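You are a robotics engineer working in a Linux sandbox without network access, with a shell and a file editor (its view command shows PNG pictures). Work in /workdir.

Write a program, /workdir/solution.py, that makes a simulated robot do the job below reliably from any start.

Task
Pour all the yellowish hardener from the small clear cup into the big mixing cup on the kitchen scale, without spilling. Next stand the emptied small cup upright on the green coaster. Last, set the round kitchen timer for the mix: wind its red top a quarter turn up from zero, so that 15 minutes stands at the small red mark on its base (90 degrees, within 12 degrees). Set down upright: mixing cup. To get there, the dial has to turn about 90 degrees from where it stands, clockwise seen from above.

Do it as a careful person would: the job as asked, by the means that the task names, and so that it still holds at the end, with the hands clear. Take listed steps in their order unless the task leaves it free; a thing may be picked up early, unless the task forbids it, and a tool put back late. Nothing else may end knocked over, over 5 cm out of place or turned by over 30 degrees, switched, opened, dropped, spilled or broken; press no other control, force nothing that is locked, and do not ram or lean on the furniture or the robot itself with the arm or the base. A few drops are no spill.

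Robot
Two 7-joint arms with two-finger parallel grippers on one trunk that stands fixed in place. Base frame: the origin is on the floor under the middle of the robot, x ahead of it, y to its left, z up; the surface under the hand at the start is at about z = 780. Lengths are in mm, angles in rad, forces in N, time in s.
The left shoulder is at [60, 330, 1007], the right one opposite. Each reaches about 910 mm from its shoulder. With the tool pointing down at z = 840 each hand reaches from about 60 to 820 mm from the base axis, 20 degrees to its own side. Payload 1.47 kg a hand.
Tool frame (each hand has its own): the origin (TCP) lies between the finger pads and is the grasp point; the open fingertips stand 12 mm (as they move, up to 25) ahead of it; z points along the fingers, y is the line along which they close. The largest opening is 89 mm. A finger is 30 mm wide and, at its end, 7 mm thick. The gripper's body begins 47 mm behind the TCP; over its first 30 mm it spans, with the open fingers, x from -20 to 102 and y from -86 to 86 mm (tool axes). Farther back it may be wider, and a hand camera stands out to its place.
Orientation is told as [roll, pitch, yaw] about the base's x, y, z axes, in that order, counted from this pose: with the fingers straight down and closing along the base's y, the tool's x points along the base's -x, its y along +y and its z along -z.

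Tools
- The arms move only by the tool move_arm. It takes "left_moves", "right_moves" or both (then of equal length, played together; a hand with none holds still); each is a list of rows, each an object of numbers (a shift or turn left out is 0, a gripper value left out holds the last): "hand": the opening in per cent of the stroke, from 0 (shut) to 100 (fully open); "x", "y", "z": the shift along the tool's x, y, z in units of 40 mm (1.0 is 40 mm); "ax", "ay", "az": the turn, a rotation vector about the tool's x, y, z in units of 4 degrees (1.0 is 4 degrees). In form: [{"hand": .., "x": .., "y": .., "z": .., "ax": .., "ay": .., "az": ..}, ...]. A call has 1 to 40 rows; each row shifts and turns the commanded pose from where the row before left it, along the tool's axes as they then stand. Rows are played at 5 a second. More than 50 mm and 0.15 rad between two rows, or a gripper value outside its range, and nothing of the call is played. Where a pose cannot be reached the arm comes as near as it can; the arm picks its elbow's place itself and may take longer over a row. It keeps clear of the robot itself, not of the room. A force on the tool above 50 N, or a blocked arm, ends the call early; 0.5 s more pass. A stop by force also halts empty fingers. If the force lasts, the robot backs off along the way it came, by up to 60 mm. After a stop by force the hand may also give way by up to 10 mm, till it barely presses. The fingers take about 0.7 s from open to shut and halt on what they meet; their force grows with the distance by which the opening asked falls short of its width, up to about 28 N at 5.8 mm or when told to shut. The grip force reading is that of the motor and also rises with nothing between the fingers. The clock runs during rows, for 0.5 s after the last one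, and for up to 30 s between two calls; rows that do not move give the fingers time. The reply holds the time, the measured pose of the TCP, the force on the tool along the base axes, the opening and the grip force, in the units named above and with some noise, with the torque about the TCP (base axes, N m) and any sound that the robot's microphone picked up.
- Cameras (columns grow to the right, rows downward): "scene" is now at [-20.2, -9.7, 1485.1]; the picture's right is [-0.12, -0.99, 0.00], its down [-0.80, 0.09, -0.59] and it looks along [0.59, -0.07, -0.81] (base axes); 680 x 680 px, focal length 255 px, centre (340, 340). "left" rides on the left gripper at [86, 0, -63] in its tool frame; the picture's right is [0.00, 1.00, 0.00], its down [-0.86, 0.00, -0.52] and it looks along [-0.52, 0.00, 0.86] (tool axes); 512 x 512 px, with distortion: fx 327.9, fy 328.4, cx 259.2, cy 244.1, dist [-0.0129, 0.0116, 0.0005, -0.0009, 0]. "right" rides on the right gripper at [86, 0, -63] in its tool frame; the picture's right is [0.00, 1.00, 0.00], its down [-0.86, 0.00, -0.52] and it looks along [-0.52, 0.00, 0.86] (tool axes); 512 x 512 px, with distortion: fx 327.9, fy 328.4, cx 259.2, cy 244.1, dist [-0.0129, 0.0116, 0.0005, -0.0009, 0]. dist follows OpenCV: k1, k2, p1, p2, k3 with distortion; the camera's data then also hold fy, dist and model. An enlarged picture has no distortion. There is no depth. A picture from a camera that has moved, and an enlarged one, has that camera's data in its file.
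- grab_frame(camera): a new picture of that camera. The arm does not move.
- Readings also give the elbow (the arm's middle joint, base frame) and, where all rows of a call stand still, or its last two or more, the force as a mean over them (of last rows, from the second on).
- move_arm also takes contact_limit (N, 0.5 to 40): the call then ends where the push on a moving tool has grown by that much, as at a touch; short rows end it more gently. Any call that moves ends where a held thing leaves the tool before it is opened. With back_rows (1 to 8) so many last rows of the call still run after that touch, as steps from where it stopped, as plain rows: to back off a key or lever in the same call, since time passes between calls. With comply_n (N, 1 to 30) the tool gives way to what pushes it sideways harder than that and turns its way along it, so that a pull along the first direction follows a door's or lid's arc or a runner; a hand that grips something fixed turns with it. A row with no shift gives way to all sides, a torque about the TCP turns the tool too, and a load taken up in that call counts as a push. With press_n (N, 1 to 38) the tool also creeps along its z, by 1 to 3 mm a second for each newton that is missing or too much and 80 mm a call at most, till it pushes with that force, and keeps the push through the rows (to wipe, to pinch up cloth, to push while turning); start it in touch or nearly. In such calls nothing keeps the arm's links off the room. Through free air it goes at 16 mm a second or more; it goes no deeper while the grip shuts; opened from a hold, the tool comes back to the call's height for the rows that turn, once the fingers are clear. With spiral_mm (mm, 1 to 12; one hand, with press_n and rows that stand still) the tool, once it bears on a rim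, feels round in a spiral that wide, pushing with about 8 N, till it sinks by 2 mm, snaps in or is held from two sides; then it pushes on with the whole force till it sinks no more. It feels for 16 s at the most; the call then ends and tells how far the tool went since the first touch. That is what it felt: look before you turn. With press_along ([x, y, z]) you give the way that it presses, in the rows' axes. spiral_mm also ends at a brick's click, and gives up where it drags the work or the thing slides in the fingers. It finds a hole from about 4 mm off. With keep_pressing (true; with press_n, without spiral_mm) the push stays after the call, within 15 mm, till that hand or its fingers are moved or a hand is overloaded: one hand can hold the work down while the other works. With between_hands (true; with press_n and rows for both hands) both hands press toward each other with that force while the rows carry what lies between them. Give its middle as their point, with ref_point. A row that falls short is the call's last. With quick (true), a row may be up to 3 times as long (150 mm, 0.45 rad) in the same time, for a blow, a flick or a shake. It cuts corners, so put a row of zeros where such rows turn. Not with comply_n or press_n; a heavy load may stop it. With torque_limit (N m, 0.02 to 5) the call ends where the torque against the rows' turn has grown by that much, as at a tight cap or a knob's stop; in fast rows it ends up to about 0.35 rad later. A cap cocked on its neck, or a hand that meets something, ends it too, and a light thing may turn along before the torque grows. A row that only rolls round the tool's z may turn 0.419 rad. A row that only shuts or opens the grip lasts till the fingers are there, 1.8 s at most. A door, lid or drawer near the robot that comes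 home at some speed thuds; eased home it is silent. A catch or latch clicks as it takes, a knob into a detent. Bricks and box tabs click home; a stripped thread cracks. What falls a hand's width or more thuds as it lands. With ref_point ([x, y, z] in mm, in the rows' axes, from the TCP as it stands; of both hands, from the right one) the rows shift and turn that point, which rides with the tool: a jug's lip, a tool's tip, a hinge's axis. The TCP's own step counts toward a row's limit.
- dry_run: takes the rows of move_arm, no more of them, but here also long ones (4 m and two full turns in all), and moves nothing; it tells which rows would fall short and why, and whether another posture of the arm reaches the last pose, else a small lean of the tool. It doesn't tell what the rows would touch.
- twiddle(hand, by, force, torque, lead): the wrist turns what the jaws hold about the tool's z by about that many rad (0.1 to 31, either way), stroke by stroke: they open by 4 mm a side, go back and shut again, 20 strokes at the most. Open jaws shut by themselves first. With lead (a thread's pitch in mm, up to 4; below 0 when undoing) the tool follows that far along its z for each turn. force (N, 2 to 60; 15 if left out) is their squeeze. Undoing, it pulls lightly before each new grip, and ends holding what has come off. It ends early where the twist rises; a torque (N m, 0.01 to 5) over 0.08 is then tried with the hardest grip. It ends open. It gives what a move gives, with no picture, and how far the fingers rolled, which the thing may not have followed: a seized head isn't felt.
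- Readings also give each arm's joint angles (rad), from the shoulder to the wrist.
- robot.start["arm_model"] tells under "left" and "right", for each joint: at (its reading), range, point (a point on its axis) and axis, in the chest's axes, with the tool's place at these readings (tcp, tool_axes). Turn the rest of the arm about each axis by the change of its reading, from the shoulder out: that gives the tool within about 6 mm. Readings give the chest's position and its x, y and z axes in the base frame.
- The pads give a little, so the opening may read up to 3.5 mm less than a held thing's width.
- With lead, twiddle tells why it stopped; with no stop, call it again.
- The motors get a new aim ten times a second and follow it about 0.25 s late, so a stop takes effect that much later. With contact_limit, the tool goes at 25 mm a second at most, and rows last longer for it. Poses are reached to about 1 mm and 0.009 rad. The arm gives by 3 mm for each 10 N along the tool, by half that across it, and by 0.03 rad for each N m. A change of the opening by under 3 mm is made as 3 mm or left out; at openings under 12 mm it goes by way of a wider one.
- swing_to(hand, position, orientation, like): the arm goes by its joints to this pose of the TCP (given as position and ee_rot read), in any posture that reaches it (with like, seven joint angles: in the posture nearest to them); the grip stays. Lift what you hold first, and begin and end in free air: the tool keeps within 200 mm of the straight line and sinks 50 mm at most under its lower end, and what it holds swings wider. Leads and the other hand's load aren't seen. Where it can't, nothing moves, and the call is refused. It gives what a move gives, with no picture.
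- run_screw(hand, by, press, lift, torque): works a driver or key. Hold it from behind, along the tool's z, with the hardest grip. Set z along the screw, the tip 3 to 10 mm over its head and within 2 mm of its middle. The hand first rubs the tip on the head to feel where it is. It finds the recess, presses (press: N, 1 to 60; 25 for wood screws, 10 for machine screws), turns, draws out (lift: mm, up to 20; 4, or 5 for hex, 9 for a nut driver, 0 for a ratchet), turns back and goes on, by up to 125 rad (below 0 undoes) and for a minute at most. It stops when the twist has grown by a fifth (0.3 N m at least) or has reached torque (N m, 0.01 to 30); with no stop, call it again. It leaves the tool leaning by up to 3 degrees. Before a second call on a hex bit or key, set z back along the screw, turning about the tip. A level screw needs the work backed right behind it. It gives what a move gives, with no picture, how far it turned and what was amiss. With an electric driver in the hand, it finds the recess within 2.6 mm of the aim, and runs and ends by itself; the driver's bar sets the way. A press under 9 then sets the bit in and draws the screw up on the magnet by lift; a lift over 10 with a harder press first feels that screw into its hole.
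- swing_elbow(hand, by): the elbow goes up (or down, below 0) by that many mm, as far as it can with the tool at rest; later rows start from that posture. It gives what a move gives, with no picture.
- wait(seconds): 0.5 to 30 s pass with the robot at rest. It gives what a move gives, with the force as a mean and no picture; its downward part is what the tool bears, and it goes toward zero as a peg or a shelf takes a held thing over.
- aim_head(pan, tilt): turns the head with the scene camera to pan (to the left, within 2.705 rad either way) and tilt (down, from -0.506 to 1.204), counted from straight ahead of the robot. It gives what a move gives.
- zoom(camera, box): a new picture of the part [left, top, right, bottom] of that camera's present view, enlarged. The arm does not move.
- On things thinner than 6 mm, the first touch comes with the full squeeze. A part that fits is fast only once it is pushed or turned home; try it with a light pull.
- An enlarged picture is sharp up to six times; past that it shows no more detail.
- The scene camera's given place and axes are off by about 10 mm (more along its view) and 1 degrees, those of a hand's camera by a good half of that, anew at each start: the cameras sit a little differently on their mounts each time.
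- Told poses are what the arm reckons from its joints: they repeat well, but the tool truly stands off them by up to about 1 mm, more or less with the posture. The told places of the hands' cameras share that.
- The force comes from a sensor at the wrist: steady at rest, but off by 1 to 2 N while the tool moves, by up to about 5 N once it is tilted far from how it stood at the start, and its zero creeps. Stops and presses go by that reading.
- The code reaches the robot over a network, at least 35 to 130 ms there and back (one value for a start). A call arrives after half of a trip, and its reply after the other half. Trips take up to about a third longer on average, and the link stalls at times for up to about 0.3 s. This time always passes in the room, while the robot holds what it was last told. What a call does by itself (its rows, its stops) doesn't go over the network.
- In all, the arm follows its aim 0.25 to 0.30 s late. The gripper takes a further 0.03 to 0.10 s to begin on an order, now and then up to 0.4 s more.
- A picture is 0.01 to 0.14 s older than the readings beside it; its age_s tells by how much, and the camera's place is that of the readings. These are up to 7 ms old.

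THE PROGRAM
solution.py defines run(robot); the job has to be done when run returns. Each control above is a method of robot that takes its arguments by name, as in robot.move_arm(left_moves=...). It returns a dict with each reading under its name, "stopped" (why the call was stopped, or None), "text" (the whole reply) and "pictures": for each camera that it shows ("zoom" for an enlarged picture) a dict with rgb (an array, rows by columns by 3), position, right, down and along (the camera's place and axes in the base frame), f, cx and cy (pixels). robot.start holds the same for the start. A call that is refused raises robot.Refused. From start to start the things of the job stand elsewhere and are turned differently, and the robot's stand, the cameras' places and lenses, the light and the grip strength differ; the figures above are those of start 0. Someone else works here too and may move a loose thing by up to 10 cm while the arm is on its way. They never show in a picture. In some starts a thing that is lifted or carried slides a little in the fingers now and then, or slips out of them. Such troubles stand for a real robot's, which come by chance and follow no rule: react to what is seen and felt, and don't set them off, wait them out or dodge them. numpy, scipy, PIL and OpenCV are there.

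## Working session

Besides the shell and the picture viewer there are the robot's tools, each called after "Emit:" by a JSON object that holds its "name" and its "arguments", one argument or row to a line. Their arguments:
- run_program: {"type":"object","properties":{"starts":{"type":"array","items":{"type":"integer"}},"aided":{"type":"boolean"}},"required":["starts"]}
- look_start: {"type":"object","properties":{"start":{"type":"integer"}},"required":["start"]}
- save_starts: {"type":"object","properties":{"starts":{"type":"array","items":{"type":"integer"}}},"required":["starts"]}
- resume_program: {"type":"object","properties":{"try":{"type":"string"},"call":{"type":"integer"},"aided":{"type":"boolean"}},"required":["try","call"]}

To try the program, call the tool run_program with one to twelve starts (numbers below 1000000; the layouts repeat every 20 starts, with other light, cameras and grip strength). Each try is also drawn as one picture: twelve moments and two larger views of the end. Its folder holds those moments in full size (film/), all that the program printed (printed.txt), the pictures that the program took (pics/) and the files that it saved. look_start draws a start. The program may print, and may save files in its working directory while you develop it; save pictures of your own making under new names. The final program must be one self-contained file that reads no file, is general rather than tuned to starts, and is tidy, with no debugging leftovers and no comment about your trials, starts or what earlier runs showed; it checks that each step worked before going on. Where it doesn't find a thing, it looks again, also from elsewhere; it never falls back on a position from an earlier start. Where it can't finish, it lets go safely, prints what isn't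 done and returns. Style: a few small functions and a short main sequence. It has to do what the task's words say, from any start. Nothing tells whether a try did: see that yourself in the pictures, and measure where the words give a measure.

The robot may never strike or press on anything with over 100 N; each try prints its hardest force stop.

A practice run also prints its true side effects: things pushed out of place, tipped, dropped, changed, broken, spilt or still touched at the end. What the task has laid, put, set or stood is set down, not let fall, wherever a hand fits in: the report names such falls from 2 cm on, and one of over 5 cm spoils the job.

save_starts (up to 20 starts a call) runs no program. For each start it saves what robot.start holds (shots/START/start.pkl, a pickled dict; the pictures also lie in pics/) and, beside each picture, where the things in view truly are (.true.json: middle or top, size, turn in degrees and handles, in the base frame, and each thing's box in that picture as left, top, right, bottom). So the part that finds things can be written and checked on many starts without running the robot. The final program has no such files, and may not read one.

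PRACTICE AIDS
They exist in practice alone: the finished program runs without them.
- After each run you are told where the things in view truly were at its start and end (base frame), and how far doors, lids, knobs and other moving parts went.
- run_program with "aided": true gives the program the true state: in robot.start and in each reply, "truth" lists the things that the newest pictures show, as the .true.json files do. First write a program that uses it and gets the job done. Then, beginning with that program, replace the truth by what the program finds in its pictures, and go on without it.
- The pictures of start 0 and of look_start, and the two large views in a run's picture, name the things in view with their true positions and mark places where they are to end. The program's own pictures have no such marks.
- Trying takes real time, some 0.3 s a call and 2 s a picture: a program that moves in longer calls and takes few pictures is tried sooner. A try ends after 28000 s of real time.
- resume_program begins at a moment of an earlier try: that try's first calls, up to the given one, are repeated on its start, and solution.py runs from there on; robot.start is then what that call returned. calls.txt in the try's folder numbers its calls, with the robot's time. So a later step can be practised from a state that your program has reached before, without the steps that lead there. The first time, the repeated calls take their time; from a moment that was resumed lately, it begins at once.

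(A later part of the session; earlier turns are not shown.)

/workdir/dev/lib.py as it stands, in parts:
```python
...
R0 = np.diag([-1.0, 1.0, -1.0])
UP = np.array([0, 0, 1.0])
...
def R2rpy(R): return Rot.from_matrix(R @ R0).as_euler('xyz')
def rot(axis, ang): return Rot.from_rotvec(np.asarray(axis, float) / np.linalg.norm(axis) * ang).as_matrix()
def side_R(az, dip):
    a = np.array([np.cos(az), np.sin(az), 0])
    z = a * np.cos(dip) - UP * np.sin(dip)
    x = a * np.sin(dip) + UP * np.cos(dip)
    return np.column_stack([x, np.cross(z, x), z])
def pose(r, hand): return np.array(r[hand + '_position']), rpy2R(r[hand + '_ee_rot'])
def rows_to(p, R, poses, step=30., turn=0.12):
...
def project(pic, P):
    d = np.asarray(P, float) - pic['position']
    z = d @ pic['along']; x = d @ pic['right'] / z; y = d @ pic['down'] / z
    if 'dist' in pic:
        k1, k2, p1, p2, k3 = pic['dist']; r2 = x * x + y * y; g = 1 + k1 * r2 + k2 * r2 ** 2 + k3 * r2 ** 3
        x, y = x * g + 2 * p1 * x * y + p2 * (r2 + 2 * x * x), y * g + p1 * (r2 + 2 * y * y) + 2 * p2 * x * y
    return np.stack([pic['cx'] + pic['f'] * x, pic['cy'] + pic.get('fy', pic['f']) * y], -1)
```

Emit:
{"name": "run_program", "arguments": {
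  "starts": [0],
  "aided": true
}}

```text
start 0: the program ran to its end; ended at 17 s after 25 calls; force stops 0; side effects: none; picture: runs/002_start0/film.png
truly, at the start (base frame, mm): small mixing cup middle [294.0, 117.0, 825.0], turned -168.0 degrees; mixing cup middle [799.0, 135.0, 882.0], turned 75.0 degrees; resin coaster middle [267.0, -35.0, 784.0], turned 167.0 degrees; dial middle [261.0, -160.0, 828.0], turned to 0.0 degrees (shut 0.0, open 355.0)
truly, at the end (base frame, mm): small mixing cup middle [294.0, 117.0, 825.0], turned -168.0 degrees; mixing cup middle [799.0, 135.0, 882.0], turned 75.0 degrees; resin coaster middle [267.0, -35.0, 784.0], turned 167.0 degrees; dial middle [261.0, -160.0, 828.0], turned to 0.0 degrees (shut 0.0, open 355.0); power key middle [719.0, 154.0, 801.0], slid to -0.0 (shut 0.0, open 2.0); tare key middle [736.0, 76.0, 801.0], slid to -0.0 (shut 0.0, open 2.0); kitchen scale middle [792.0, 129.0, 792.0], turned -78.0 degrees; funnel middle [650.0, 390.0, 846.0], turned 110.0 degrees; kitchen timer middle [261.0, -160.0, 797.0], turned 57.0 degrees; filled coaster mould middle [820.0, 400.0, 790.0], turned -90.0 degrees; resin canister middle [1011.0, 148.0, 913.0], turned 55.0 degrees; glove box middle [597.0, -156.0, 812.0], turned -98.0 degrees; masking tape middle [640.0, 530.0, 796.0], turned -90.0 degrees
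truly, parts that move: dial turns from 0 (shut) to 355 (open) degrees: 0 at the start, 0 to 0 on the way, 0 at the end; power key slides from 0 (shut) to 2 (open) mm: -0 at the start, -0 to -0 on the way, -0 at the end; tare key slides from 0 (shut) to 2 (open) mm: -0 at the start, -0 to -0 on the way, -0 at the end
: 'resin coaster', 'centre': [267.0, -35.0, 784.0], 'size': [96.0, 96.0, 9.0], 'yaw': 167.0, 'tilt': 0, 'foot_top_z': [780.0, 789.0]}, {'name': 'dial', 'centre': [261.0, -160.0, 828.0], 'moves': 'turns', 'axis': [0.0, 0.0, -1.0], 'pivot': [261.0, -160.0, 819.0], 'now': 0.0, 'shut_open': [0.0, 355.0]}, {'name': 'power key', 'centre': [719.0, 154.0, 801.0], 'handles': [[719.0, 154.0, 802.0]], 'moves': 'slides', 'axis': [0.0, 0.0, -1.0], 'now': -0.0, 'shut_open': [0.0, 2.0]}, {'name': 'tare key', 'centre': [736.0, 76.0, 801.0], 'handles': [[736.0, 76.0, 802.0]], 'moves': 'slides', 'axis': [0.0, 0.0, -1.0], 'now': -0.0, 'shut_open': [0.0, 2.0]}, {'name': 'kitchen scale', 'centre': [792.0, 129.0, 792.0], 'size': [180.0, 180.0, 17.0], 'yaw': -78.0, 'tilt': 0, 'foot_top_z': [783.0, 800.0]}, {'name': 'funnel', 'centre': [650.0, 390.0, 846.0], 'size': [135.0, 115.0, 125.0], 'yaw': 110.0, 'tilt': 0, 'foot_top_z': [783.0, 908.0]}, {'name': 'kitchen timer', 'centre': [261.0, -160.0, 797.0], 'size': [62.0, 62.0, 34.0], 'yaw': 57.0, 'tilt': 0, 'foot_top_z': [780.0, 814.0]}, {'name': 'filled coaster mould', 'centre': [820.0, 400.0, 790.0], 'size': [106.0, 106.0, 14.0], 'yaw': -90.0, 'tilt': 0, 'foot_top_z': [783.0, 797.0]}, {'name': 'resin canister', 'centre': [1011.0, 148.0, 913.0], 'size': [190.0, 138.0, 260.0], 'yaw': 55.0, 'tilt': 0, 'foot_top_z': [783.0, 1043.0], 'handles': [[1003.0, 136.0, 1005.0]]}, {'name': 'glove box', 'centre': [597.0, -156.0, 812.0], 'size': [210.0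, 95.0, 58.0], 'yaw': -98.0, 'tilt': 0, 'foot_top_z': [783.0, 841.0]}, {'name': 'masking tape', 'centre': [640.0, 530.0, 796.0], 'size': [112.0, 112.0, 25.0], 'yaw': -90.0, 'tilt': 0, 'foot_top_z': [783.0, 808.0]}], 'pictures': {}}
t: 16.8
left_position: [649.5, 178.5, 1050.7]
left_ee_rot: [0.012, 1.273, 2.847]
left_ft_force: [-0.2, 0.6, 0.0]
left_moment: [-0.03, -0.02, -0.1]
left_width: 88.8
left_grasp_force: 0.1
left_joint angles: [0.995, 0.227, -0.904, 2.374, -0.379, -0.714, 0.408]
left_elbow: [148.2, 270.9, 1285.1]
right_position: [262.3, -259.8, 1127.6]
right_ee_rot: [0.003, 0.004, 0.003]
right_ft_force: [0.1, -0.3, 0.2]
right_moment: [0.04, 0.02, 0.0]
right_width: 88.8
right_grasp_force: 0.1
right_joint angles: [1.854, -1.271, -0.494, 2.169, -0.557, 2.124, -1.768]
right_elbow: [158.0, -578.8, 1137.8]
left joints allow a turn about the tool's z of: [5.585, -2.793]
chest position: [-0.2, -0.1, 1007.0]
chest axes: [[1.0, 0.0, 0.0], [0.0, 1.0, 0.0], [0.0, 0.0, 1.0]]
head pan, tilt: [-0.117, 0.937]
```

```bash
cd /workdir; ls runs/002_start0 runs/002_start0/pics; cut -c1-420 runs/002_start0/printed.txt | head -60; cat runs/002_start0/calls.txt | cut -c1-150
```

```text
runs/002_start0:
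calls.txt
film
film.png
pics
printed.txt
solution.py

runs/002_start0/pics:
000_left.json
000_left.png
000_right.json
000_right.png
000_scene.json
000_scene.png
001_scene.json
001_scene.png
002_zoom.json
002_zoom.png
003_scene.json
003_scene.png
004_zoom.json
004_zoom.png
005_scene.json
005_scene.png
006_zoom.json
006_zoom.png
007_left.json
007_left.png
008_zoom.json
008_zoom.png
009_left.json
009_left.png
010_zoom.json
010_zoom.png
011_right.json
011_right.png
012_zoom.json
012_zoom.png
014_right.json
014_right.png
015_zoom.json
015_zoom.png
018_right.json
018_right.png
019_zoom.json
019_zoom.png
026_left.json
026_left.png
027_zoom.json
027_zoom.png
[{'name': 'small mixing cup', 'centre': [294.0, 117.0, 825.0], 'size': [80.0, 78.0, 90.0], 'yaw': -168.0, 'tilt': 0, 'foot_top_z': [780.0, 870.0]}, {'name': 'mixing cup', 'centre': [799.0, 135.0, 882.0], 'size': [146.0, 142.0, 163.0], 'yaw': 75.0, 'tilt': 0, 'foot_top_z': [800.0, 964.0]}, {'name': 'resin coaster', 'centre': [267.0, -35.0, 784.0], 'size': [96.0, 96.0, 9.0], 'yaw': 167.0, 'tilt': 0, 'foot_top_z': [780.
{'position': array([ -20.2,   -9.7, 1485.1]), 'right': array([-0.1173, -0.9931,  0.    ]), 'down': array([-0.8005,  0.0946, -0.5919]), 'along': array([ 0.5878, -0.0694, -0.806 ]), 'f': 3149.5, 'cx': 1069.5, 'cy': -321.5, 'age_s': 0.027, 'rgb': (680, 680, 3)}
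{'position': array([ -20.2,   -9.7, 1485.1]), 'right': array([-0.1173, -0.9931,  0.    ]), 'down': array([-0.8005,  0.0946, -0.5918]), 'along': array([ 0.5878, -0.0694, -0.806 ]), 'f': 2309.6, 'cx': 920.3, 'cy': 1033.6, 'age_s': 0.051, 'rgb': (680, 680, 3)}
{'position': array([ -20.2,   -9.7, 1485.1]), 'right': array([-0.1173, -0.9931,  0.    ]), 'down': array([-0.8005,  0.0946, -0.5918]), 'along': array([ 0.5878, -0.0694, -0.806 ]), 'f': 4075.8, 'cx': -324.0, 'cy': -516.0, 'age_s': 0.049, 'rgb': (680, 680, 3)}
{'position': array([ 276.3,  150.8, 1276.5]), 'right': array([ 2.e-04,  1.e+00, -9.e-04]), 'down': array([8.56e-01, 3.00e-04, 5.17e-01]), 'along': array([ 5.17e-01, -8.00e-04, -8.56e-01]), 'f': 1635.4, 'cx': 396.2, 'cy': 1161.3, 'age_s': 0.021, 'rgb': (512, 512, 3)}
{'position': array([ 276.3,  150.8, 1276.5]), 'right': array([ 2.e-04,  1.e+00, -9.e-04]), 'down': array([8.56e-01, 2.00e-04, 5.17e-01]), 'along': array([ 5.17e-01, -8.00e-04, -8.56e-01]), 'f': 1287.8, 'cx': 291.7, 'cy': -258.6, 'age_s': 0.025, 'rgb': (512, 512, 3)}
{'position': array([ 217.7, -100.5, 1359.6]), 'right': array([-1.e-03,  1.e+00, -1.e-04]), 'down': array([0.8559, 0.0009, 0.5171]), 'along': array([ 5.171e-01,  5.000e-04, -8.559e-01]), 'f': 2262.9, 'cx': 540.4, 'cy': 1386.9, 'age_s': 0.054, 'rgb': (512, 512, 3)}
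go right [-0.2 -0.2  0. ] [0. 0. 0.] None [0.728, -0.738, -0.023, 2.716, -0.016, 1.164, -2.424] []
t: 3.6
left_position: [361.1, 150.3, 1213.6]
left_ee_rot: [0.0, 0.0, -0.002]
left_ft_force: [0.0, 0.0, 0.0]
left_moment: [0.0, 0.0, 0.0]
left_width: 88.8
left_grasp_force: 0.1
left_joint angles: [0.984, -0.332, -0.323, 1.632, -0.106, 1.822, -2.491]
left_elbow: [46.9, 379.0, 1299.9]
right_position: [260.8, -160.2, 948.0]
right_ee_rot: [0.0, 0.0, 0.0]
right_ft_force: [0.0, -0.2, 0.2]
right_moment: [0.03, 0.0, 0.0]
right_width: 88.8
right_grasp_force: 0.1
right_joint angles: [0.728, -0.738, -0.023, 2.716, -0.016, 1.164, -2.424]
right_elbow: [-57.1, -435.9, 1259.1]
right joints allow a turn about the tool's z of: [6.109, -1.92]
chest position: [-0.3, -0.1, 1007.0]
chest axes: [[1.0, 0.0, 0.0001], [0.0, 1.0, 0.0001], [-0.0001, -0.0001, 1.0]]
head pan, tilt: [-0.117, 0.937]
{'position': array([ 174.4, -160.3, 1011.1]), 'right': array([-6.e-04,  1.e+00, -3.e-04]), 'down': array([8.563e-01, 7.000e-04, 5.165e-01]), 'along': array([ 5.165e-01,  1.000e-04, -8.563e-01]), 'f': 863.0, 'cx': 256.1, 'cy': 346.0, 'age_s': 0.035, 'rgb': (512, 512, 3)}
go right [-0.1 -0.1 -0.5] [-0.15 -0.29 -0.08] None [1.873, -1.269, -0.478, 3.067, -0.953, 1.496, -1.227] []
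{'position': array([  94.8, -160.1,  911.7]), 'right': array([ 1.0e-04,  1.0e+00, -4.2e-03]), 'down': array([0.5018, 0.0036, 0.865 ]), 'along': array([ 0.865 , -0.0022, -0.5018]), 'f': 790.8, 'cx': 254.9, 'cy': 210.3, 'age_s': 0.049, 'rgb': (512, 512, 3)}
go right [ 1.3  0.3 -0.2] [0.4  0.29 0.29] None [1.855, -1.274, -0.494, 2.169, -0.557, 2.122, -1.768] []
go left [ 0.2 -0.2  0. ] [-0.    0.23  0.23] None [0.665, -0.232, -0.297, 1.892, -0.066, 1.475, -1.185] []
go left [ 0.7 -0.2 -0.5] [ 0.07 -0.15  0.  ] None [0.518, -0.227, -0.169, 1.897, -0.04, 1.464, 0.014] []
go left [-0.5 -1.5  0.7] [-0.23 -0.06 -0.35] None [0.995, 0.227, -0.904, 2.374, -0.379, -0.714, 0.408] []
{'position': array([ 617.2,  189.8, 1151.6]), 'right': array([-0.3   , -0.9539,  0.0038]), 'down': array([-0.7117,  0.2212, -0.6667]), 'along': array([ 0.6352, -0.2028, -0.7452]), 'f': 646.2, 'cx': 262.8, 'cy': 180.1, 'age_s': 0.02, 'rgb': (512, 512, 3)}
{'stopped': None, 'text': 'left hand would fall short: row 1 (row 1: the arm is stretched; short by 90.0 mm and 0.0 rad; no clear posture reaches the last pose from here)', 'left hand would fall short': 'row 1 (row 1: the arm is stretched; short by 90.0 mm and 0.0 rad; no clear posture reaches the last pose from here)', 'truth': [{'name': 'small mixing cup', 'centre': [294.0, 117.0, 825.0], 'size': [80.0, 78.0, 90.0]
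t: 16.8
left_position: [649.5, 178.5, 1050.7]
left_ee_rot: [0.012, 1.273, 2.847]
left_ft_force: [-0.2, 0.6, 0.0]
left_moment: [-0.03, -0.02, -0.1]
left_width: 88.8
left_grasp_force: 0.1
left_joint angles: [0.995, 0.227, -0.904, 2.374, -0.379, -0.714, 0.408]
left_elbow: [148.2, 270.9, 1285.1]
right_position: [262.3, -259.8, 1127.6]
right_ee_rot: [0.003, 0.004, 0.003]
right_ft_force: [0.1, -0.3, 0.2]
right_moment: [0.04, 0.02, 0.0]
right_width: 88.8
right_grasp_force: 0.1
right_joint angles: [1.854, -1.271, -0.494, 2.169, -0.557, 2.124, -1.768]
right_elbow: [158.0, -578.8, 1137.8]
left joints allow a turn about the tool's z of: [5.585, -2.793]
chest position: [-0.2, -0.1, 1007.0]
chest axes: [[1.0, 0.0, 0.0], [0.0, 1.0, 0.0], [0.0, 0.0, 1.0]]
head pan, tilt: [-0.117, 0.937]
1 0.1 s grab_frame
2 0.2 s zoom
3 0.3 s grab_frame
4 0.4 s zoom
5 0.5 s grab_frame
6 0.7 s zoom
7 0.8 s grab_frame
8 0.9 s zoom
9 1.0 s grab_frame
10 1.1 s zoom
11 1.1 s grab_frame
12 1.2 s zoom
13 3.6 s move_arm
14 3.7 s grab_frame
15 3.8 s zoom
16 6.4 s move_arm
17 6.5 s grab_frame
18 6.6 s zoom
19 8.6 s move_arm
20 11.6 s move_arm
21 14.0 s move_arm
22 16.8 s move_arm
23 16.9 s grab_frame
24 17.0 s zoom
25 17.1 s dry_run
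```

```bash
cd /workdir; cat > dev/mont.py <<'EOF'
import sys
from PIL import Image
def mont(files, out, cols=3, size=512):
    rows=(len(files)+cols-1)//cols
    im=Image.new('RGB',(cols*size,rows*size))
    for j,f in enumerate(files):
        a=f if isinstance(f,Image.Image) else (Image.open(f) if isinstance(f,str) else Image.fromarray(f))
        a=a.convert('RGB'); s=size/max(a.size)
        im.paste(a.resize((int(a.size[0]*s),int(a.size[1]*s)),Image.LANCZOS),((j%cols)*size,(j//cols)*size))
    im.save(out)
if __name__=='__main__':
    mont(sys.argv[4:], sys.argv[1], int(sys.argv[2]), int(sys.argv[3]))
EOF
cd runs/002_start0/pics; python3 /workdir/dev/mont.py /tmp/a.png 3 480 002_zoom.png 004_zoom.png 008_zoom.png 010_zoom.png 015_zoom.png 019_zoom.png 026_left.png 027_zoom.png 014_right.png
```

```text
(no output)
```

View /tmp/a.png

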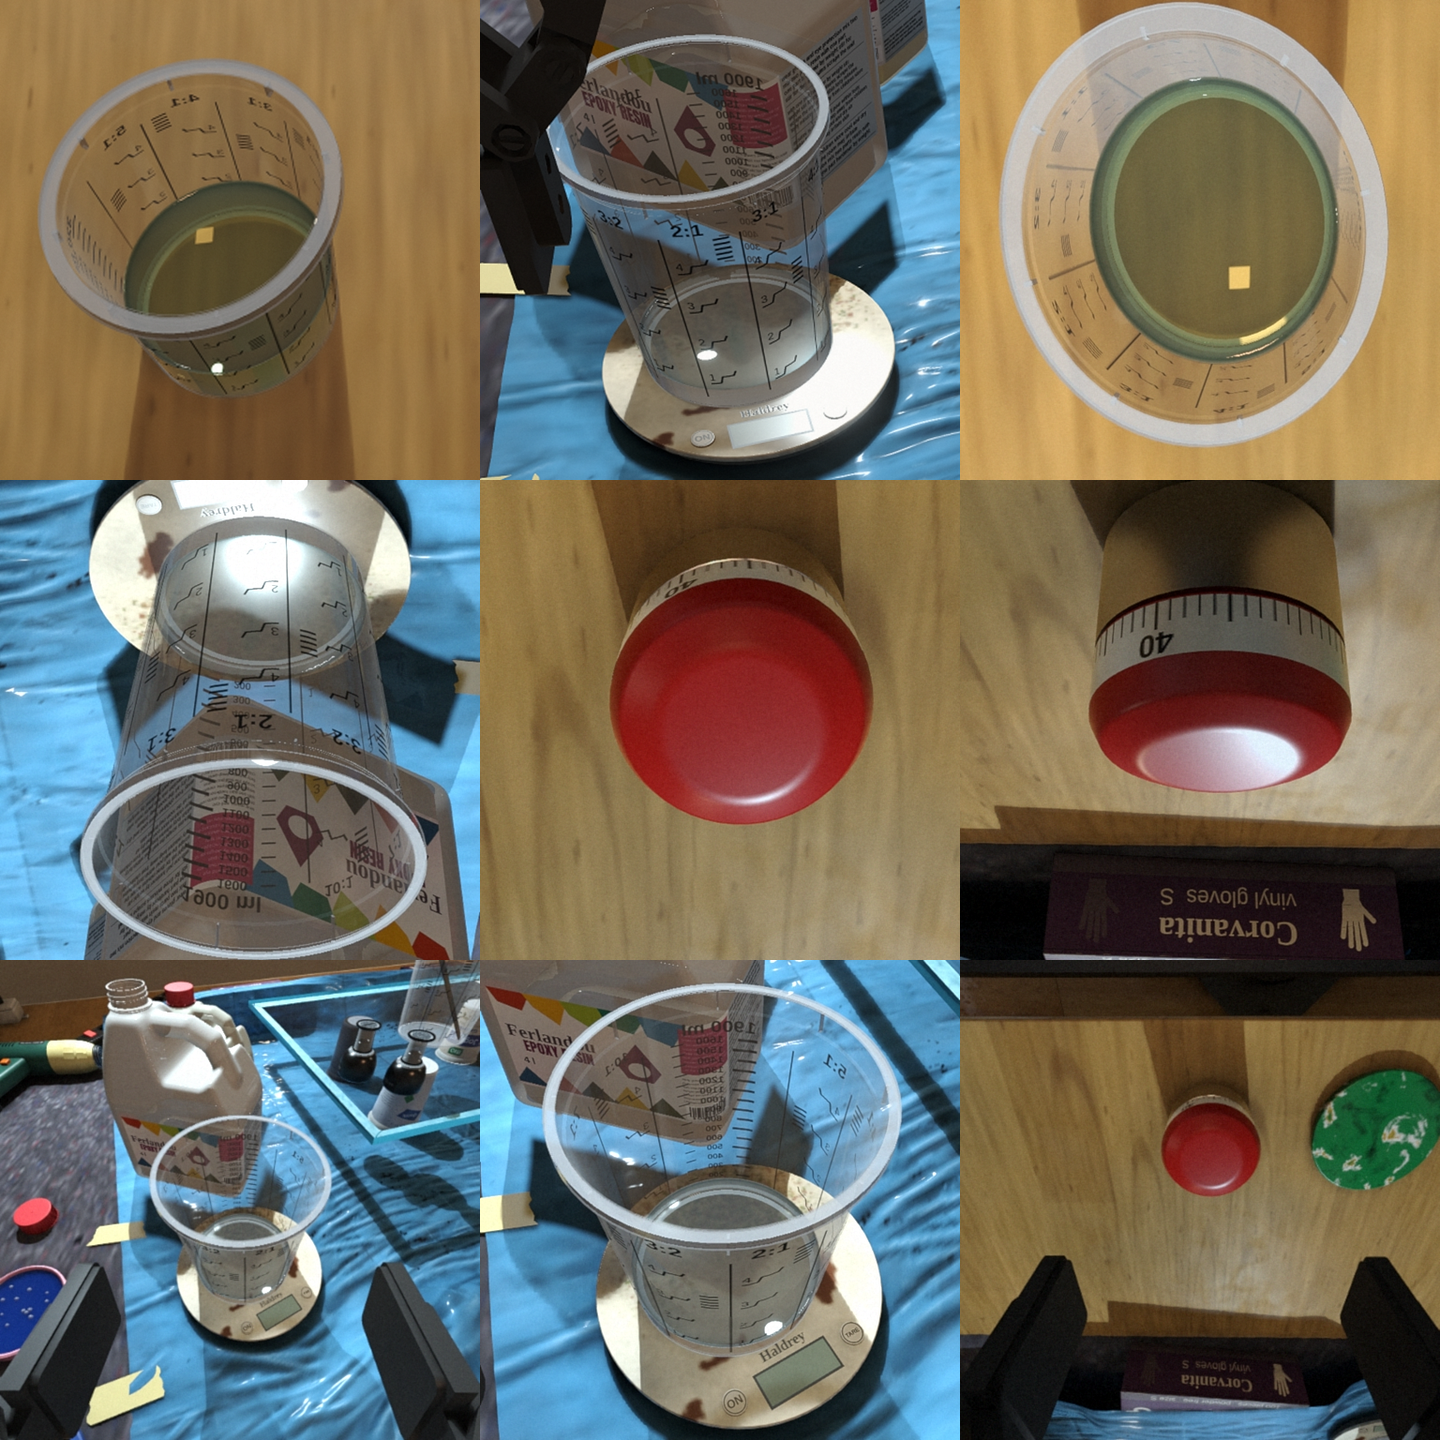

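```bash
cd /workdir; cat > dev/exp.py <<'EOF'
import pickle
class X:
    def __init__(s, robot):
        s.robot = robot; s.r = robot.start; s.T = {}; s.note(s.r)
    def note(s, r):
        if 'left_position' in r: s.r = r
        for t in r.get('truth', []): s.T[t['name']] = t
        return r
    def c(s, n): return np.array(s.T[n]['centre'])
    def say(s, hand, tag=''):
        r = s.r
        print(tag, 't', r['t'], 'p', r[hand + '_position'], 'w', r[hand + '_width'], 'g', r[hand + '_grasp_force'], 'F', r[hand + '_ft_force'], 'M', r[hand + '_moment'], 'stop', r['stopped'], 'q', r[hand + '_joint angles'], [(k, v) for k, v in r.items() if 'sound' in k or 'heard' in k])
    def go(s, hand, poses, step=40, turn=0.14, tag='go', **kw):
        p, R = pose(s.r, hand)
        rows = rows_to(p, R, poses, step, turn)
        for i in range(0, len(rows), 40):
            s.note(s.robot.move_arm(**{hand + '_moves': rows[i:i + 40]}, **kw))
            if s.r['stopped']: break
        p, R = pose(s.r, hand)
        s.say(hand, '%s err %s %s' % (tag, np.round(p - poses[-1][0], 1), np.round(np.degrees(Rot.from_matrix(R @ poses[-1][1].T).as_rotvec()), 1)))
    def grip(s, hand, mm, n=3):
        s.note(s.robot.move_arm(**{hand + '_moves': [dict(hand=float(np.clip(mm / 0.889, 0, 100)))] + [{}] * n}))
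        s.say(hand, 'grip %.0f' % mm)
    def pic(s, cam):
        return s.note(s.robot.grab_frame(camera=cam))['pictures'][cam]
    def zoom(s, cam, P, half):
        pic = s.pic(cam)
        u = project(pic, P); h = half * pic['f'] / np.linalg.norm(P - pic['position'])
        try:
            return s.note(s.robot.zoom(camera=cam, box=[int(u[0] - h), int(u[1] - h), int(u[0] + h), int(u[1] + h)]))['pictures']['zoom']
        except s.robot.Refused as e: print('refused', e)
    def tell(s, *names):
        for n in names: print('   ', {k: v for k, v in s.T.get(n, {}).items() if k in ('name', 'centre', 'yaw', 'tilt', 'now', 'foot_top_z') or k not in ('size', 'moves', 'axis', 'pivot', 'shut_open', 'box', 'handles')})
EOF
cat > dev/t1.py <<'EOF'
def run(robot):
    x = X(robot)
    d = x.c('dial'); h = 'right'
    x.go(h, [(d + [0, 0, 80], R0)])
    for yaw in (0, 1.0, 2.1, 3.14, 4.2):
        x.go(h, [(d + [0, 0, 40], rot(UP, -yaw) @ R0)])
        x.zoom(h, d, 50)
    x.tell('dial', 'kitchen timer')
    x.go(h, [(d + [0, 0, 40], rot(UP, -2.1) @ R0), (d + [0, 0, 40], R0)])
    d = x.c('dial')
    x.go(h, [(np.array([d[0], d[1], 840.]), R0)], step=10)
    for w in (72, 66, 63, 60, 50):
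        x.grip(h, w)
    x.pic(h); x.zoom('scene', d, 90); x.tell('dial', 'kitchen timer')
    p, R = pose(x.r, h)
    for k in range(1, 7):
        x.go(h, [(p, rot(UP, -np.radians(15 * k)) @ R0)], turn=0.06)
        x.pic(h); x.tell('dial', 'kitchen timer')
    print(x.r['text'])
    x.grip(h, 89)
    x.go(h, [(p + [0, 0, 40], rot(UP, -np.pi / 2) @ R0)])
    x.zoom(h, d, 50); x.tell('dial', 'kitchen timer')
    x.note(robot.wait(seconds=30)); x.pic(h); x.tell('dial', 'kitchen timer'); print(x.r['text'])
EOF
cat dev/lib.py dev/exp.py dev/t1.py > solution.py
```

```text
(no output)
```

Emit:
{"name": "run_program", "arguments": {
  "starts": [8],
  "aided": true
}}

```text
start 8: the program ran to its end; ended at 73 s after 44 calls; force stops 0; side effects: none; picture: runs/003_start8/film.png
truly, at the start (base frame, mm): small mixing cup middle [394.0, 91.0, 825.0], turned 2.0 degrees; mixing cup middle [849.0, 135.0, 882.0], turned 75.0 degrees; resin coaster middle [288.0, -52.0, 784.0], turned 90.0 degrees; dial middle [438.0, -171.0, 828.0], turned to 0.0 degrees (shut 0.0, open 355.0); kitchen timer middle [438.0, -171.0, 797.0], turned -45.0 degrees
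truly, at the end (base frame, mm): small mixing cup middle [394.0, 91.0, 825.0], turned 2.0 degrees; mixing cup middle [849.0, 135.0, 882.0], turned 75.0 degrees; resin coaster middle [288.0, -52.0, 784.0], turned 90.0 degrees; dial middle [438.0, -171.0, 828.0], turned to 36.9 degrees (shut 0.0, open 355.0); kitchen timer middle [438.0, -171.0, 797.0], turned -95.0 degrees; glove box middle [647.0, -156.0, 812.0], turned -98.0 degrees; tare key middle [786.0, 76.0, 801.0], slid to -0.0 (shut 0.0, open 2.0)
truly, parts that move: dial turns from 0 (shut) to 355 (open) degrees: 0 at the start, 0 to 40.3 on the way, 36.9 at the end; tare key slides from 0 (shut) to 2 (open) mm: -0 at the start, -0 to -0 on the way, -0 at the end
, 0.005, 0.698, -1.176] []
    {'name': 'dial', 'centre': [438.0, -171.0, 828.0], 'now': 40.3}
    {'name': 'kitchen timer', 'centre': [438.0, -171.0, 797.0], 'yaw': -95.0, 'tilt': 0, 'foot_top_z': [780.0, 814.0]}
t: 39.5
left_position: [363.8, 144.4, 1213.4]
left_ee_rot: [0.0, 0.0, 0.0]
left_ft_force: [-0.1, 0.0, -0.1]
left_moment: [0.0, -0.01, 0.0]
left_width: 88.7
left_grasp_force: 0.1
left_joint angles: [0.806, -0.298, -0.192, 1.618, -0.058, 1.815, -2.534]
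left_elbow: [42.0, 363.0, 1301.9]
right_position: [437.7, -170.6, 840.4]
right_ee_rot: [0.0, 0.0, -1.569]
right_ft_force: [-0.5, -0.8, 2.6]
right_moment: [0.04, 0.0, 0.02]
right_width: 61.2
right_grasp_force: 25.8
right_joint angles: [0.768, 0.007, -0.368, 2.436, 0.005, 0.698, -1.176]
right_elbow: [110.0, -307.9, 1300.0]
right joints allow a turn about the tool's z of: [4.189, -1.745]
chest position: [-0.0, 0.1, 1007.0]
chest axes: [[1.0, 0.0, 0.0], [0.0, 1.0, 0.0], [0.0, 0.0, 1.0]]
head pan, tilt: [-0.185, 0.792]
grip 89 t 41.2 p [437.9, -170.5, 839.4] w 88.4 g 0.1 F [-0.1, -0.2, 0.0] M [0.02, -0.01, 0.0] stop None q [0.768, 0.01, -0.368, 2.436, 0.005, 0.695, -1.178] []
go err [-0.5 -0.3  0.3] [ 0.  -0.1  0.1] t 42.2 p [437.0, -171.2, 880.5] w 88.4 g 0.0 F [0.3, -0.1, 0.0] M [0.01, 0.03, 0.01] stop None q [0.759, -0.086, -0.358, 2.398, -0.042, 0.822, -1.141] []
    {'name': 'dial', 'centre': [438.0, -171.0, 828.0], 'now': 39.9}
    {'name': 'kitchen timer', 'centre': [438.0, -171.0, 797.0], 'yaw': -95.0, 'tilt': 0, 'foot_top_z': [780.0, 814.0]}
    {'name': 'dial', 'centre': [438.0, -171.0, 828.0], 'now': 36.9}
    {'name': 'kitchen timer', 'centre': [438.0, -171.0, 797.0], 'yaw': -95.0, 'tilt': 0, 'foot_top_z': [780.0, 814.0]}
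t: 73.0
left_position: [363.8, 144.3, 1213.4]
left_ee_rot: [0.0, 0.0, 0.0]
left_ft_force: [-0.2, 0.1, -0.2]
left_mean force: [-0.13, 0.09, -0.03]
left_moment: [-0.01, -0.01, 0.0]
left_width: 88.7
left_grasp_force: 0.1
left_joint angles: [0.806, -0.298, -0.192, 1.618, -0.058, 1.815, -2.534]
left_elbow: [42.0, 363.0, 1301.9]
right_position: [437.1, -171.3, 880.2]
right_ee_rot: [0.0, 0.0, -1.569]
right_ft_force: [-0.1, 0.1, 0.1]
right_mean force: [-0.07, -0.08, -0.07]
right_moment: [-0.02, -0.03, 0.01]
right_width: 88.4
right_grasp_force: 0.2
right_joint angles: [0.759, -0.084, -0.36, 2.398, -0.04, 0.824, -1.143]
right_elbow: [90.1, -326.9, 1302.9]
chest position: [-0.0, 0.1, 1007.0]
chest axes: [[1.0, 0.0, 0.0], [0.0, 1.0, 0.0], [0.0, 0.0, 1.0]]
head pan, tilt: [-0.185, 0.792]
```

```bash
cd /workdir/runs/003_start8; grep -E "^(go|grip|  )" printed.txt | sed -e 's/stop None.*//' -e "s/'centre.*\], 'now'/now/" -e "s/'centre.*\], 'yaw'/yaw/" -e "s/, 'tilt.*//" | sed -n 9,40p; python3 /workdir/dev/mont.py /tmp/a.png 4 360 pics/*zoom.png
```

```text
go err [ 0.2 -0.2  0.8] [ 0.  -0.2  0.1] t 20.0 p [438.2, -171.2, 868.8] w 88.7 g 0.0 F [0.4, -0.1, -0.1] M [0.02, 0.07, 0.0] 
go err [-0.5  0.2  0.1] [ 0.  -0.1  0. ] t 21.2 p [437.5, -170.8, 840.1] w 88.7 g 0.1 F [-0.2, 0.2, -0.2] M [-0.03, -0.04, 0.0] 
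grip 72 t 22.8 p [437.5, -170.9, 840.1] w 72.0 g 0.0 F [0.0, 0.1, -0.4] M [-0.03, 0.0, 0.0] 
grip 66 t 24.5 p [437.5, -170.9, 840.1] w 66.1 g 0.1 F [0.1, 0.2, 0.1] M [-0.04, 0.02, 0.01] 
grip 63 t 25.9 p [437.5, -170.9, 840.1] w 62.8 g 0.1 F [-0.1, -0.1, 0.0] M [0.01, 0.0, 0.0] 
grip 60 t 27.3 p [437.5, -170.9, 840.2] w 61.2 g 17.1 F [0.1, 0.0, -0.1] M [0.0, 0.01, 0.0] 
grip 50 t 28.8 p [437.5, -170.9, 840.2] w 61.2 g 25.3 F [-0.1, 0.2, 0.0] M [-0.02, -0.02, 0.0] 
    {'name': 'dial', now: 0.0}
    {'name': 'kitchen timer', yaw: -45.0
go err [1.  0.  0.1] [ 0.   0.  -0.4] t 30.8 p [438.5, -170.9, 840.3] w 61.2 g 26.1 F [-1.4, -0.3, 3.0] M [0.03, -0.06, 0.0] 
    {'name': 'dial', now: 8.1}
    {'name': 'kitchen timer', yaw: -52.0
go err [-0.4 -0.4  0.2] [0.  0.  0.3] t 32.5 p [437.1, -171.3, 840.4] w 61.2 g 25.7 F [0.6, 0.4, 0.4] M [-0.01, -0.01, 0.02] 
    {'name': 'dial', now: 14.4}
    {'name': 'kitchen timer', yaw: -60.0
go err [-0.6  0.4  0.1] [0.  0.  0.1] t 34.3 p [436.9, -170.5, 840.3] w 61.2 g 25.3 F [-0.3, 0.1, -0.3] M [0.06, -0.05, 0.02] 
    {'name': 'dial', now: 16.1}
    {'name': 'kitchen timer', yaw: -74.0
go err [ 0.  -0.1  0.3] [0. 0. 0.] t 36.0 p [437.5, -171.0, 840.5] w 61.2 g 25.7 F [-0.2, -0.6, -0.1] M [0.0, 0.0, 0.01] 
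    {'name': 'dial', now: 18.5}
    {'name': 'kitchen timer', yaw: -86.0
go err [0.  0.2 0.2] [ 0.   0.  -0.1] t 37.7 p [437.5, -170.7, 840.4] w 61.2 g 25.5 F [-0.6, -0.6, 2.8] M [0.03, 0.03, 0.02] 
    {'name': 'dial', now: 25.5}
    {'name': 'kitchen timer', yaw: -94.0
go err [0.2 0.3 0.2] [0.  0.  0.1] t 39.5 p [437.7, -170.6, 840.4] w 61.2 g 25.8 F [-0.5, -0.8, 2.6] M [0.04, 0.0, 0.02] 
    {'name': 'dial', now: 40.3}
    {'name': 'kitchen timer', yaw: -95.0
grip 89 t 41.2 p [437.9, -170.5, 839.4] w 88.4 g 0.1 F [-0.1, -0.2, 0.0] M [0.02, -0.01, 0.0] 
go err [-0.5 -0.3  0.3] [ 0.  -0.1  0.1] t 42.2 p [437.0, -171.2, 880.5] w 88.4 g 0.0 F [0.3, -0.1, 0.0] M [0.01, 0.03, 0.01] 
    {'name': 'dial', now: 39.9}
    {'name': 'kitchen timer', yaw: -95.0
    {'name': 'dial', now: 36.9}
```

View /tmp/a.png

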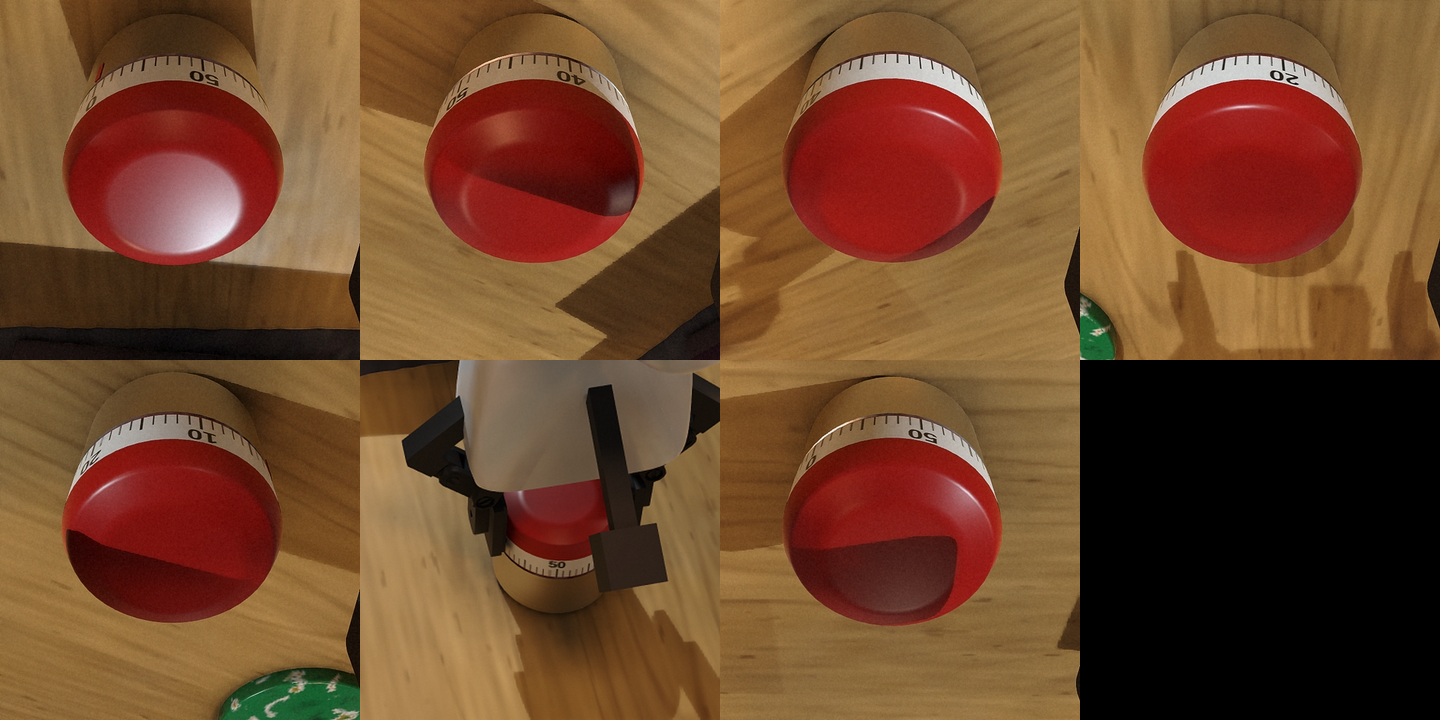

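```bash
cd /workdir; cat > dev/t2.py <<'EOF'
def run(robot):
    x = X(robot)
    x.pic('scene')
    d = x.c('dial'); h = 'right'
    x.go(h, [(d + [0, 0, 80], R0)])
    x.pic(h); x.tell('dial', 'kitchen timer')
    x.go(h, [(np.array([d[0], d[1], 840.]), R0)], step=10)
    x.grip(h, 66); x.grip(h, 0)
    x.note(robot.move_arm(right_moves=[{}] * 5, press_n=10)); x.say(h, 'press')
    x.note(robot.move_arm(right_moves=[{}] * 3 + [dict(az=1.5)] * 15 + [{}] * 3, press_n=10)); x.say(h, 'turn')
    print(x.r['text'])
    x.pic(h); x.tell('dial', 'kitchen timer')
    x.grip(h, 89)
    p, R = pose(x.r, h)
    x.go(h, [(p + [0, 0, 40], R)])
    x.zoom(h, d, 50); x.tell('dial', 'kitchen timer')
EOF
cat dev/lib.py dev/exp.py dev/t2.py > solution.py
cat > dev/kin.py <<'EOF'
import pickle, sys
sys.path.insert(0, '/workdir/dev')
from lib import *
from scipy.optimize import least_squares
S = pickle.load(open('/workdir/shots/0/start.pkl', 'rb'))
class Arm:
    def __init__(s, hand):
        m = S['arm_model'][hand]; s.at = np.array(m['at']); s.ax = np.array(m['axis']); s.ax /= np.linalg.norm(s.ax, axis=1)[:, None]
        s.pt = np.array(m['point']) + [0, 0, 1007]; s.tcp = np.array(m['tcp']) + [0, 0, 1007]; s.R = np.array(m['tool_axes']).T; s.rng = np.array(m['range'])
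    def fk(s, q):
        R = np.eye(3); t = np.zeros(3); pts = []; axs = []
        for i in range(7):
            pts.append(R @ s.pt[i] + t); axs.append(R @ s.ax[i])
            Q = Rot.from_rotvec(s.ax[i] * (q[i] - s.at[i])).as_matrix()
            t = t + R @ (s.pt[i] - Q @ s.pt[i]); R = R @ Q
        return R @ s.tcp + t, R @ s.R, np.array(pts), np.array(axs)
    def ik(s, p, R, q0, it=60):
        q = np.array(q0, float)
        for _ in range(it):
            P, Q, pts, axs = s.fk(q)
            e = np.r_[(p - P) / 300, Rot.from_matrix(R @ Q.T).as_rotvec()]
            if np.linalg.norm(e) < 1e-4: break
            J = np.vstack([np.cross(axs, P - pts).T / 300, axs.T])
            dq = J.T @ np.linalg.solve(J @ J.T + 1e-3 * np.eye(6), e)
            q = np.clip(q + dq * min(1, 0.3 / np.abs(dq).max()), s.rng[:, 0], s.rng[:, 1])
        return q, np.linalg.norm(e)
if __name__ == '__main__':
    A = Arm('left')
    p, R, pts, _ = A.fk([0.995, 0.227, -0.904, 2.374, -0.379, -0.714, 0.408]); print(p, R2rpy(R), pts)
    q0 = np.array([0.995, 0.227, -0.904, 2.374, -0.379, -0.714, 0.408])
    for cup in [(223, 207), (224, 263), (236, 82), (375, 300), (294, 117), (497, 18), (452, 260), (255, -90), (378, -126), (234, 184), (200, 350)]:
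        rel = np.array(cup) - [60, 330]; rad = np.arctan2(rel[1], rel[0])
        print(cup, 'rho %.0f radial %.0f' % (np.linalg.norm(rel), np.degrees(rad)))
        for off in (0, -30, -60, -90):
            az = rad + np.radians(off); Rg = side_R(az, np.radians(25)); pg = np.array([*cup, 838.])
            q = q0; pa, Ra, _, _ = A.fk(q); 
            for tgt in (pg + [0, 0, 150], pg):
                pa, Ra, _, _ = A.fk(q); rv = Rot.from_matrix(Rg @ Ra.T).as_rotvec()
                for f in np.linspace(0, 1, 15)[1:]:
                    q, e = A.ik(pa + f * (tgt - pa), Rot.from_rotvec(rv * f).as_matrix() @ Ra, q)
            _, _, pts, _ = A.fk(q)
            print('    off', off, 'e %.3f' % e, np.round(q, 2), 'elbow', np.round(pts[3]), 'wrist', np.round(pts[5]))
EOF
python3 dev/kin.py
```

```text
[ 649.27271714  178.10855886 1050.50735741] [0.00575249 1.27123901 2.84029242] [[  60.          330.         1007.        ]
 [  60.          330.         1007.        ]
 [  95.88449962  274.67159428 1292.45649442]
 [ 147.77688265  270.62352101 1285.16035253]
 [ 413.95654163  284.2522109  1056.67799444]
 [ 413.95654163  284.2522109  1056.67799444]
 [ 512.83253716  221.33793968 1094.72667358]]
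(223, 207) rho 204 radial -37
    off 0 e 0.054 [ 0.65 -0.86  3.05  3.13  3.05 -0.29 -0.02] elbow [-146.  482. 1159.] wrist [ 12. 352. 874.]
    off -30 e 0.000 [ 1.06 -0.94 -2.28  2.93 -2.94 -0.42  0.62] elbow [ -30.  574. 1152.] wrist [166. 454. 886.]
    off -60 e 0.000 [ 0.26  0.8  -0.77  2.8  -1.98 -1.49 -0.48] elbow [ 297.  304. 1185.] wrist [219. 462. 881.]
    off -90 e 0.000 [ 0.38  0.78 -0.64  2.45 -2.25 -1.48 -0.28] elbow [ 291.  272. 1186.] wrist [360. 423. 876.]
(224, 263) rho 177 radial -22
    off 0 e 0.066 [ 0.4  -0.75  3.05  3.09  3.05 -0.44 -0.03] elbow [-160.  419. 1187.] wrist [-17. 349. 874.]
    off -30 e 0.593 [ 1.18 -0.63  3.05  2.98  3.05 -0.69 -0.13] elbow [ -26.  527. 1213.] wrist [ -4. 442. 873.]
    off -60 e 0.000 [ 1.41 -0.79 -2.37  2.66 -2.83 -0.77  0.5 ] elbow [  57.  568. 1186.] wrist [226. 517. 882.]
    off -90 e 0.000 [ 0.17  0.82 -0.75  2.52 -2.27 -1.49 -0.4 ] elbow [ 304.  325. 1178.] wrist [292. 509. 879.]
(236, 82) rho 304 radial -55
    off 0 e 0.967 [-2.6  -1.5  -2.61  3.09 -0.12  3.11 -0.72] elbow [300. 156. 984.] wrist [ -8. 285. 878.]
    off -30 e 0.000 [ 0.75  0.74 -0.52  3.   -1.16 -1.66 -0.33] elbow [ 246.  191. 1193.] wrist [187. 333. 877.]
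    off -60 e 0.000 [ 0.71  0.73 -0.59  2.58 -1.74 -1.5  -0.15] elbow [ 252.  205. 1197.] wrist [332. 319. 874.]
    off -90 e 0.000 [ 0.62  0.8  -0.38  2.13 -2.15 -1.49  0.06] elbow [ 270.  204. 1176.] wrist [447. 227. 874.]
(375, 300) rho 316 radial -5
    off 0 e 0.174 [ 1.8  -1.76 -2.14  3.16 -0.15 -1.66 -1.69] elbow [168. 595. 925.] wrist [148. 245. 951.]
    off -30 e 0.000 [ 0.51 -1.55 -2.39  3.03 -1.9   0.38 -0.54] elbow [-179.  504.  973.] wrist [148. 414. 883.]
    off -60 e 0.000 [ 0.06  0.84 -0.75  2.55 -1.64 -1.66 -0.13] elbow [ 305.  352. 1174.] wrist [260. 528. 874.]
    off -90 e 0.000 [-0.24  0.81 -0.35  2.09 -2.15 -1.49  0.09] elbow [ 295.  407. 1173.] wrist [406. 554. 874.]
(294, 117) rho 316 radial -42
    off 0 e 0.179 [ 2.46 -1.74 -2.14  3.16 -0.15 -1.66 -1.67] elbow [308. 476. 929.] wrist [ 79. 210. 950.]
    off -30 e 0.000 [ 0.6   0.73 -0.54  2.97 -1.12 -1.66 -0.27] elbow [ 265.  223. 1195.] wrist [197. 353. 876.]
    off -60 e 0.000 [ 0.57  0.76 -0.64  2.55 -1.69 -1.55 -0.12] elbow [ 273.  231. 1190.] wrist [340. 369. 874.]
    off -90 e 0.000 [ 0.39  0.81 -0.34  2.09 -2.15 -1.49  0.1 ] elbow [ 294.  252. 1173.] wrist [471. 301. 874.]
(497, 18) rho 537 radial -36
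    off 0 e 0.000 [ 1.17  0.72 -0.61  2.55 -0.11 -1.17  0.42] elbow [ 175.  134. 1199.] wrist [309. 190. 879.]
    off -30 e 0.000 [ 0.75  0.79 -0.56  2.27 -0.91 -1.33  0.39] elbow [ 255.  187. 1181.] wrist [418. 261. 879.]
    off -60 e 0.000 [ 0.53  1.01 -0.51  1.68 -1.46 -1.49  0.56] elbow [ 309.  215. 1123.] wrist [561. 264. 884.]
    off -90 e 0.176 [ 0.33  1.43 -0.33  0.67 -1.81 -1.66  0.9 ] elbow [346. 249. 999.] wrist [678. 187. 902.]
(452, 260) rho 398 radial -10
    off 0 e 0.000 [ 0.91  0.79 -0.7   2.95 -0.04 -1.56  0.51] elbow [ 232.  165. 1185.] wrist [211. 341. 882.]
    off -30 e 0.000 [ 0.4   0.79 -0.72  2.72 -0.93 -1.66  0.13] elbow [ 292.  270. 1184.] wrist [263. 432. 874.]
    off -60 e 0.000 [ 0.2   0.88 -0.7   2.29 -1.51 -1.65  0.13] elbow [ 313.  313. 1162.] wrist [375. 504. 874.]
    off -90 e 0.000 [-0.23  0.93 -0.16  1.73 -2.14 -1.5   0.37] elbow [ 317.  399. 1141.] wrist [523. 505. 878.]
(255, -90) rho 463 radial -65
    off 0 e 0.000 [ 1.43  0.6  -0.3   2.78 -0.03 -1.35  0.18] elbow [ 104.  128. 1221.] wrist [160. 147. 875.]
    off -30 e 0.000 [ 1.17  0.69 -0.49  2.54 -0.94 -1.4   0.17] elbow [ 170.  135. 1203.] wrist [290. 163. 874.]
    off -60 e 0.000 [ 0.95  0.85 -0.42  2.04 -1.57 -1.44  0.32] elbow [ 224.  138. 1165.] wrist [421. 104. 877.]
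    off -90 e 0.000 [ 0.68  1.09 -0.01  1.35 -2.19 -1.51  0.62] elbow [ 281.  151. 1096.] wrist [500. -25. 886.]
(378, -126) rho 556 radial -55
    off 0 e 0.000 [ 1.39  0.69 -0.48  2.49 -0.09 -1.12  0.33] elbow [ 123.  115. 1203.] wrist [253.  96. 877.]
    off -30 e 0.000 [ 1.01  0.78 -0.47  2.21 -0.93 -1.25  0.39] elbow [ 208.  139. 1181.] wrist [385. 129. 879.]
    off -60 e 0.000 [ 0.8   1.03 -0.41  1.58 -1.51 -1.43  0.62] elbow [ 268.  147. 1117.] wrist [524.  81. 886.]
    off -90 e 0.182 [ 0.71  1.46 -0.45  0.61 -1.68 -1.66  0.93] elbow [300. 155. 991.] wrist [593. -20. 906.]
(234, 184) rho 227 radial -40
    off 0 e 0.814 [ 3.05 -1.47  1.73  3.16  1.23  2.57  2.53] elbow [ 347.  407. 1029.] wrist [  1. 448. 982.]
    off -30 e 0.000 [ 1.25 -0.94 -2.37  2.94 -2.68 -0.36  0.35] elbow [  14.  587. 1150.] wrist [171. 431. 878.]
    off -60 e 0.000 [ 0.37  0.77 -0.73  2.76 -1.91 -1.51 -0.41] elbow [ 290.  279. 1189.] wrist [248. 439. 879.]
    off -90 e 0.000 [ 0.42  0.78 -0.58  2.39 -2.22 -1.48 -0.2 ] elbow [ 287.  259. 1185.] wrist [386. 389. 875.]
(200, 350) rho 141 radial 8
    off 0 e 0.084 [-0.12 -0.65  3.05  3.02  3.05 -0.61 -0.03] elbow [-157.  300. 1209.] wrist [-51. 302. 874.]
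    off -30 e 0.205 [-2.53 -0.88  0.71  3.16  0.89  1.89 -3.05] elbow [ 243.  243. 1225.] wrist [  26.  453. 1047.]
    off -60 e 0.000 [-0.68 -1.72 -2.02  3.02 -0.89  1.72 -1.53] elbow [-192.  187.  940.] wrist [  1. 480. 940.]
    off -90 e 0.000 [-0.37  0.87 -0.85  2.6  -2.32 -1.48 -0.54] elbow [ 276.  455. 1169.] wrist [126. 593. 883.]
```

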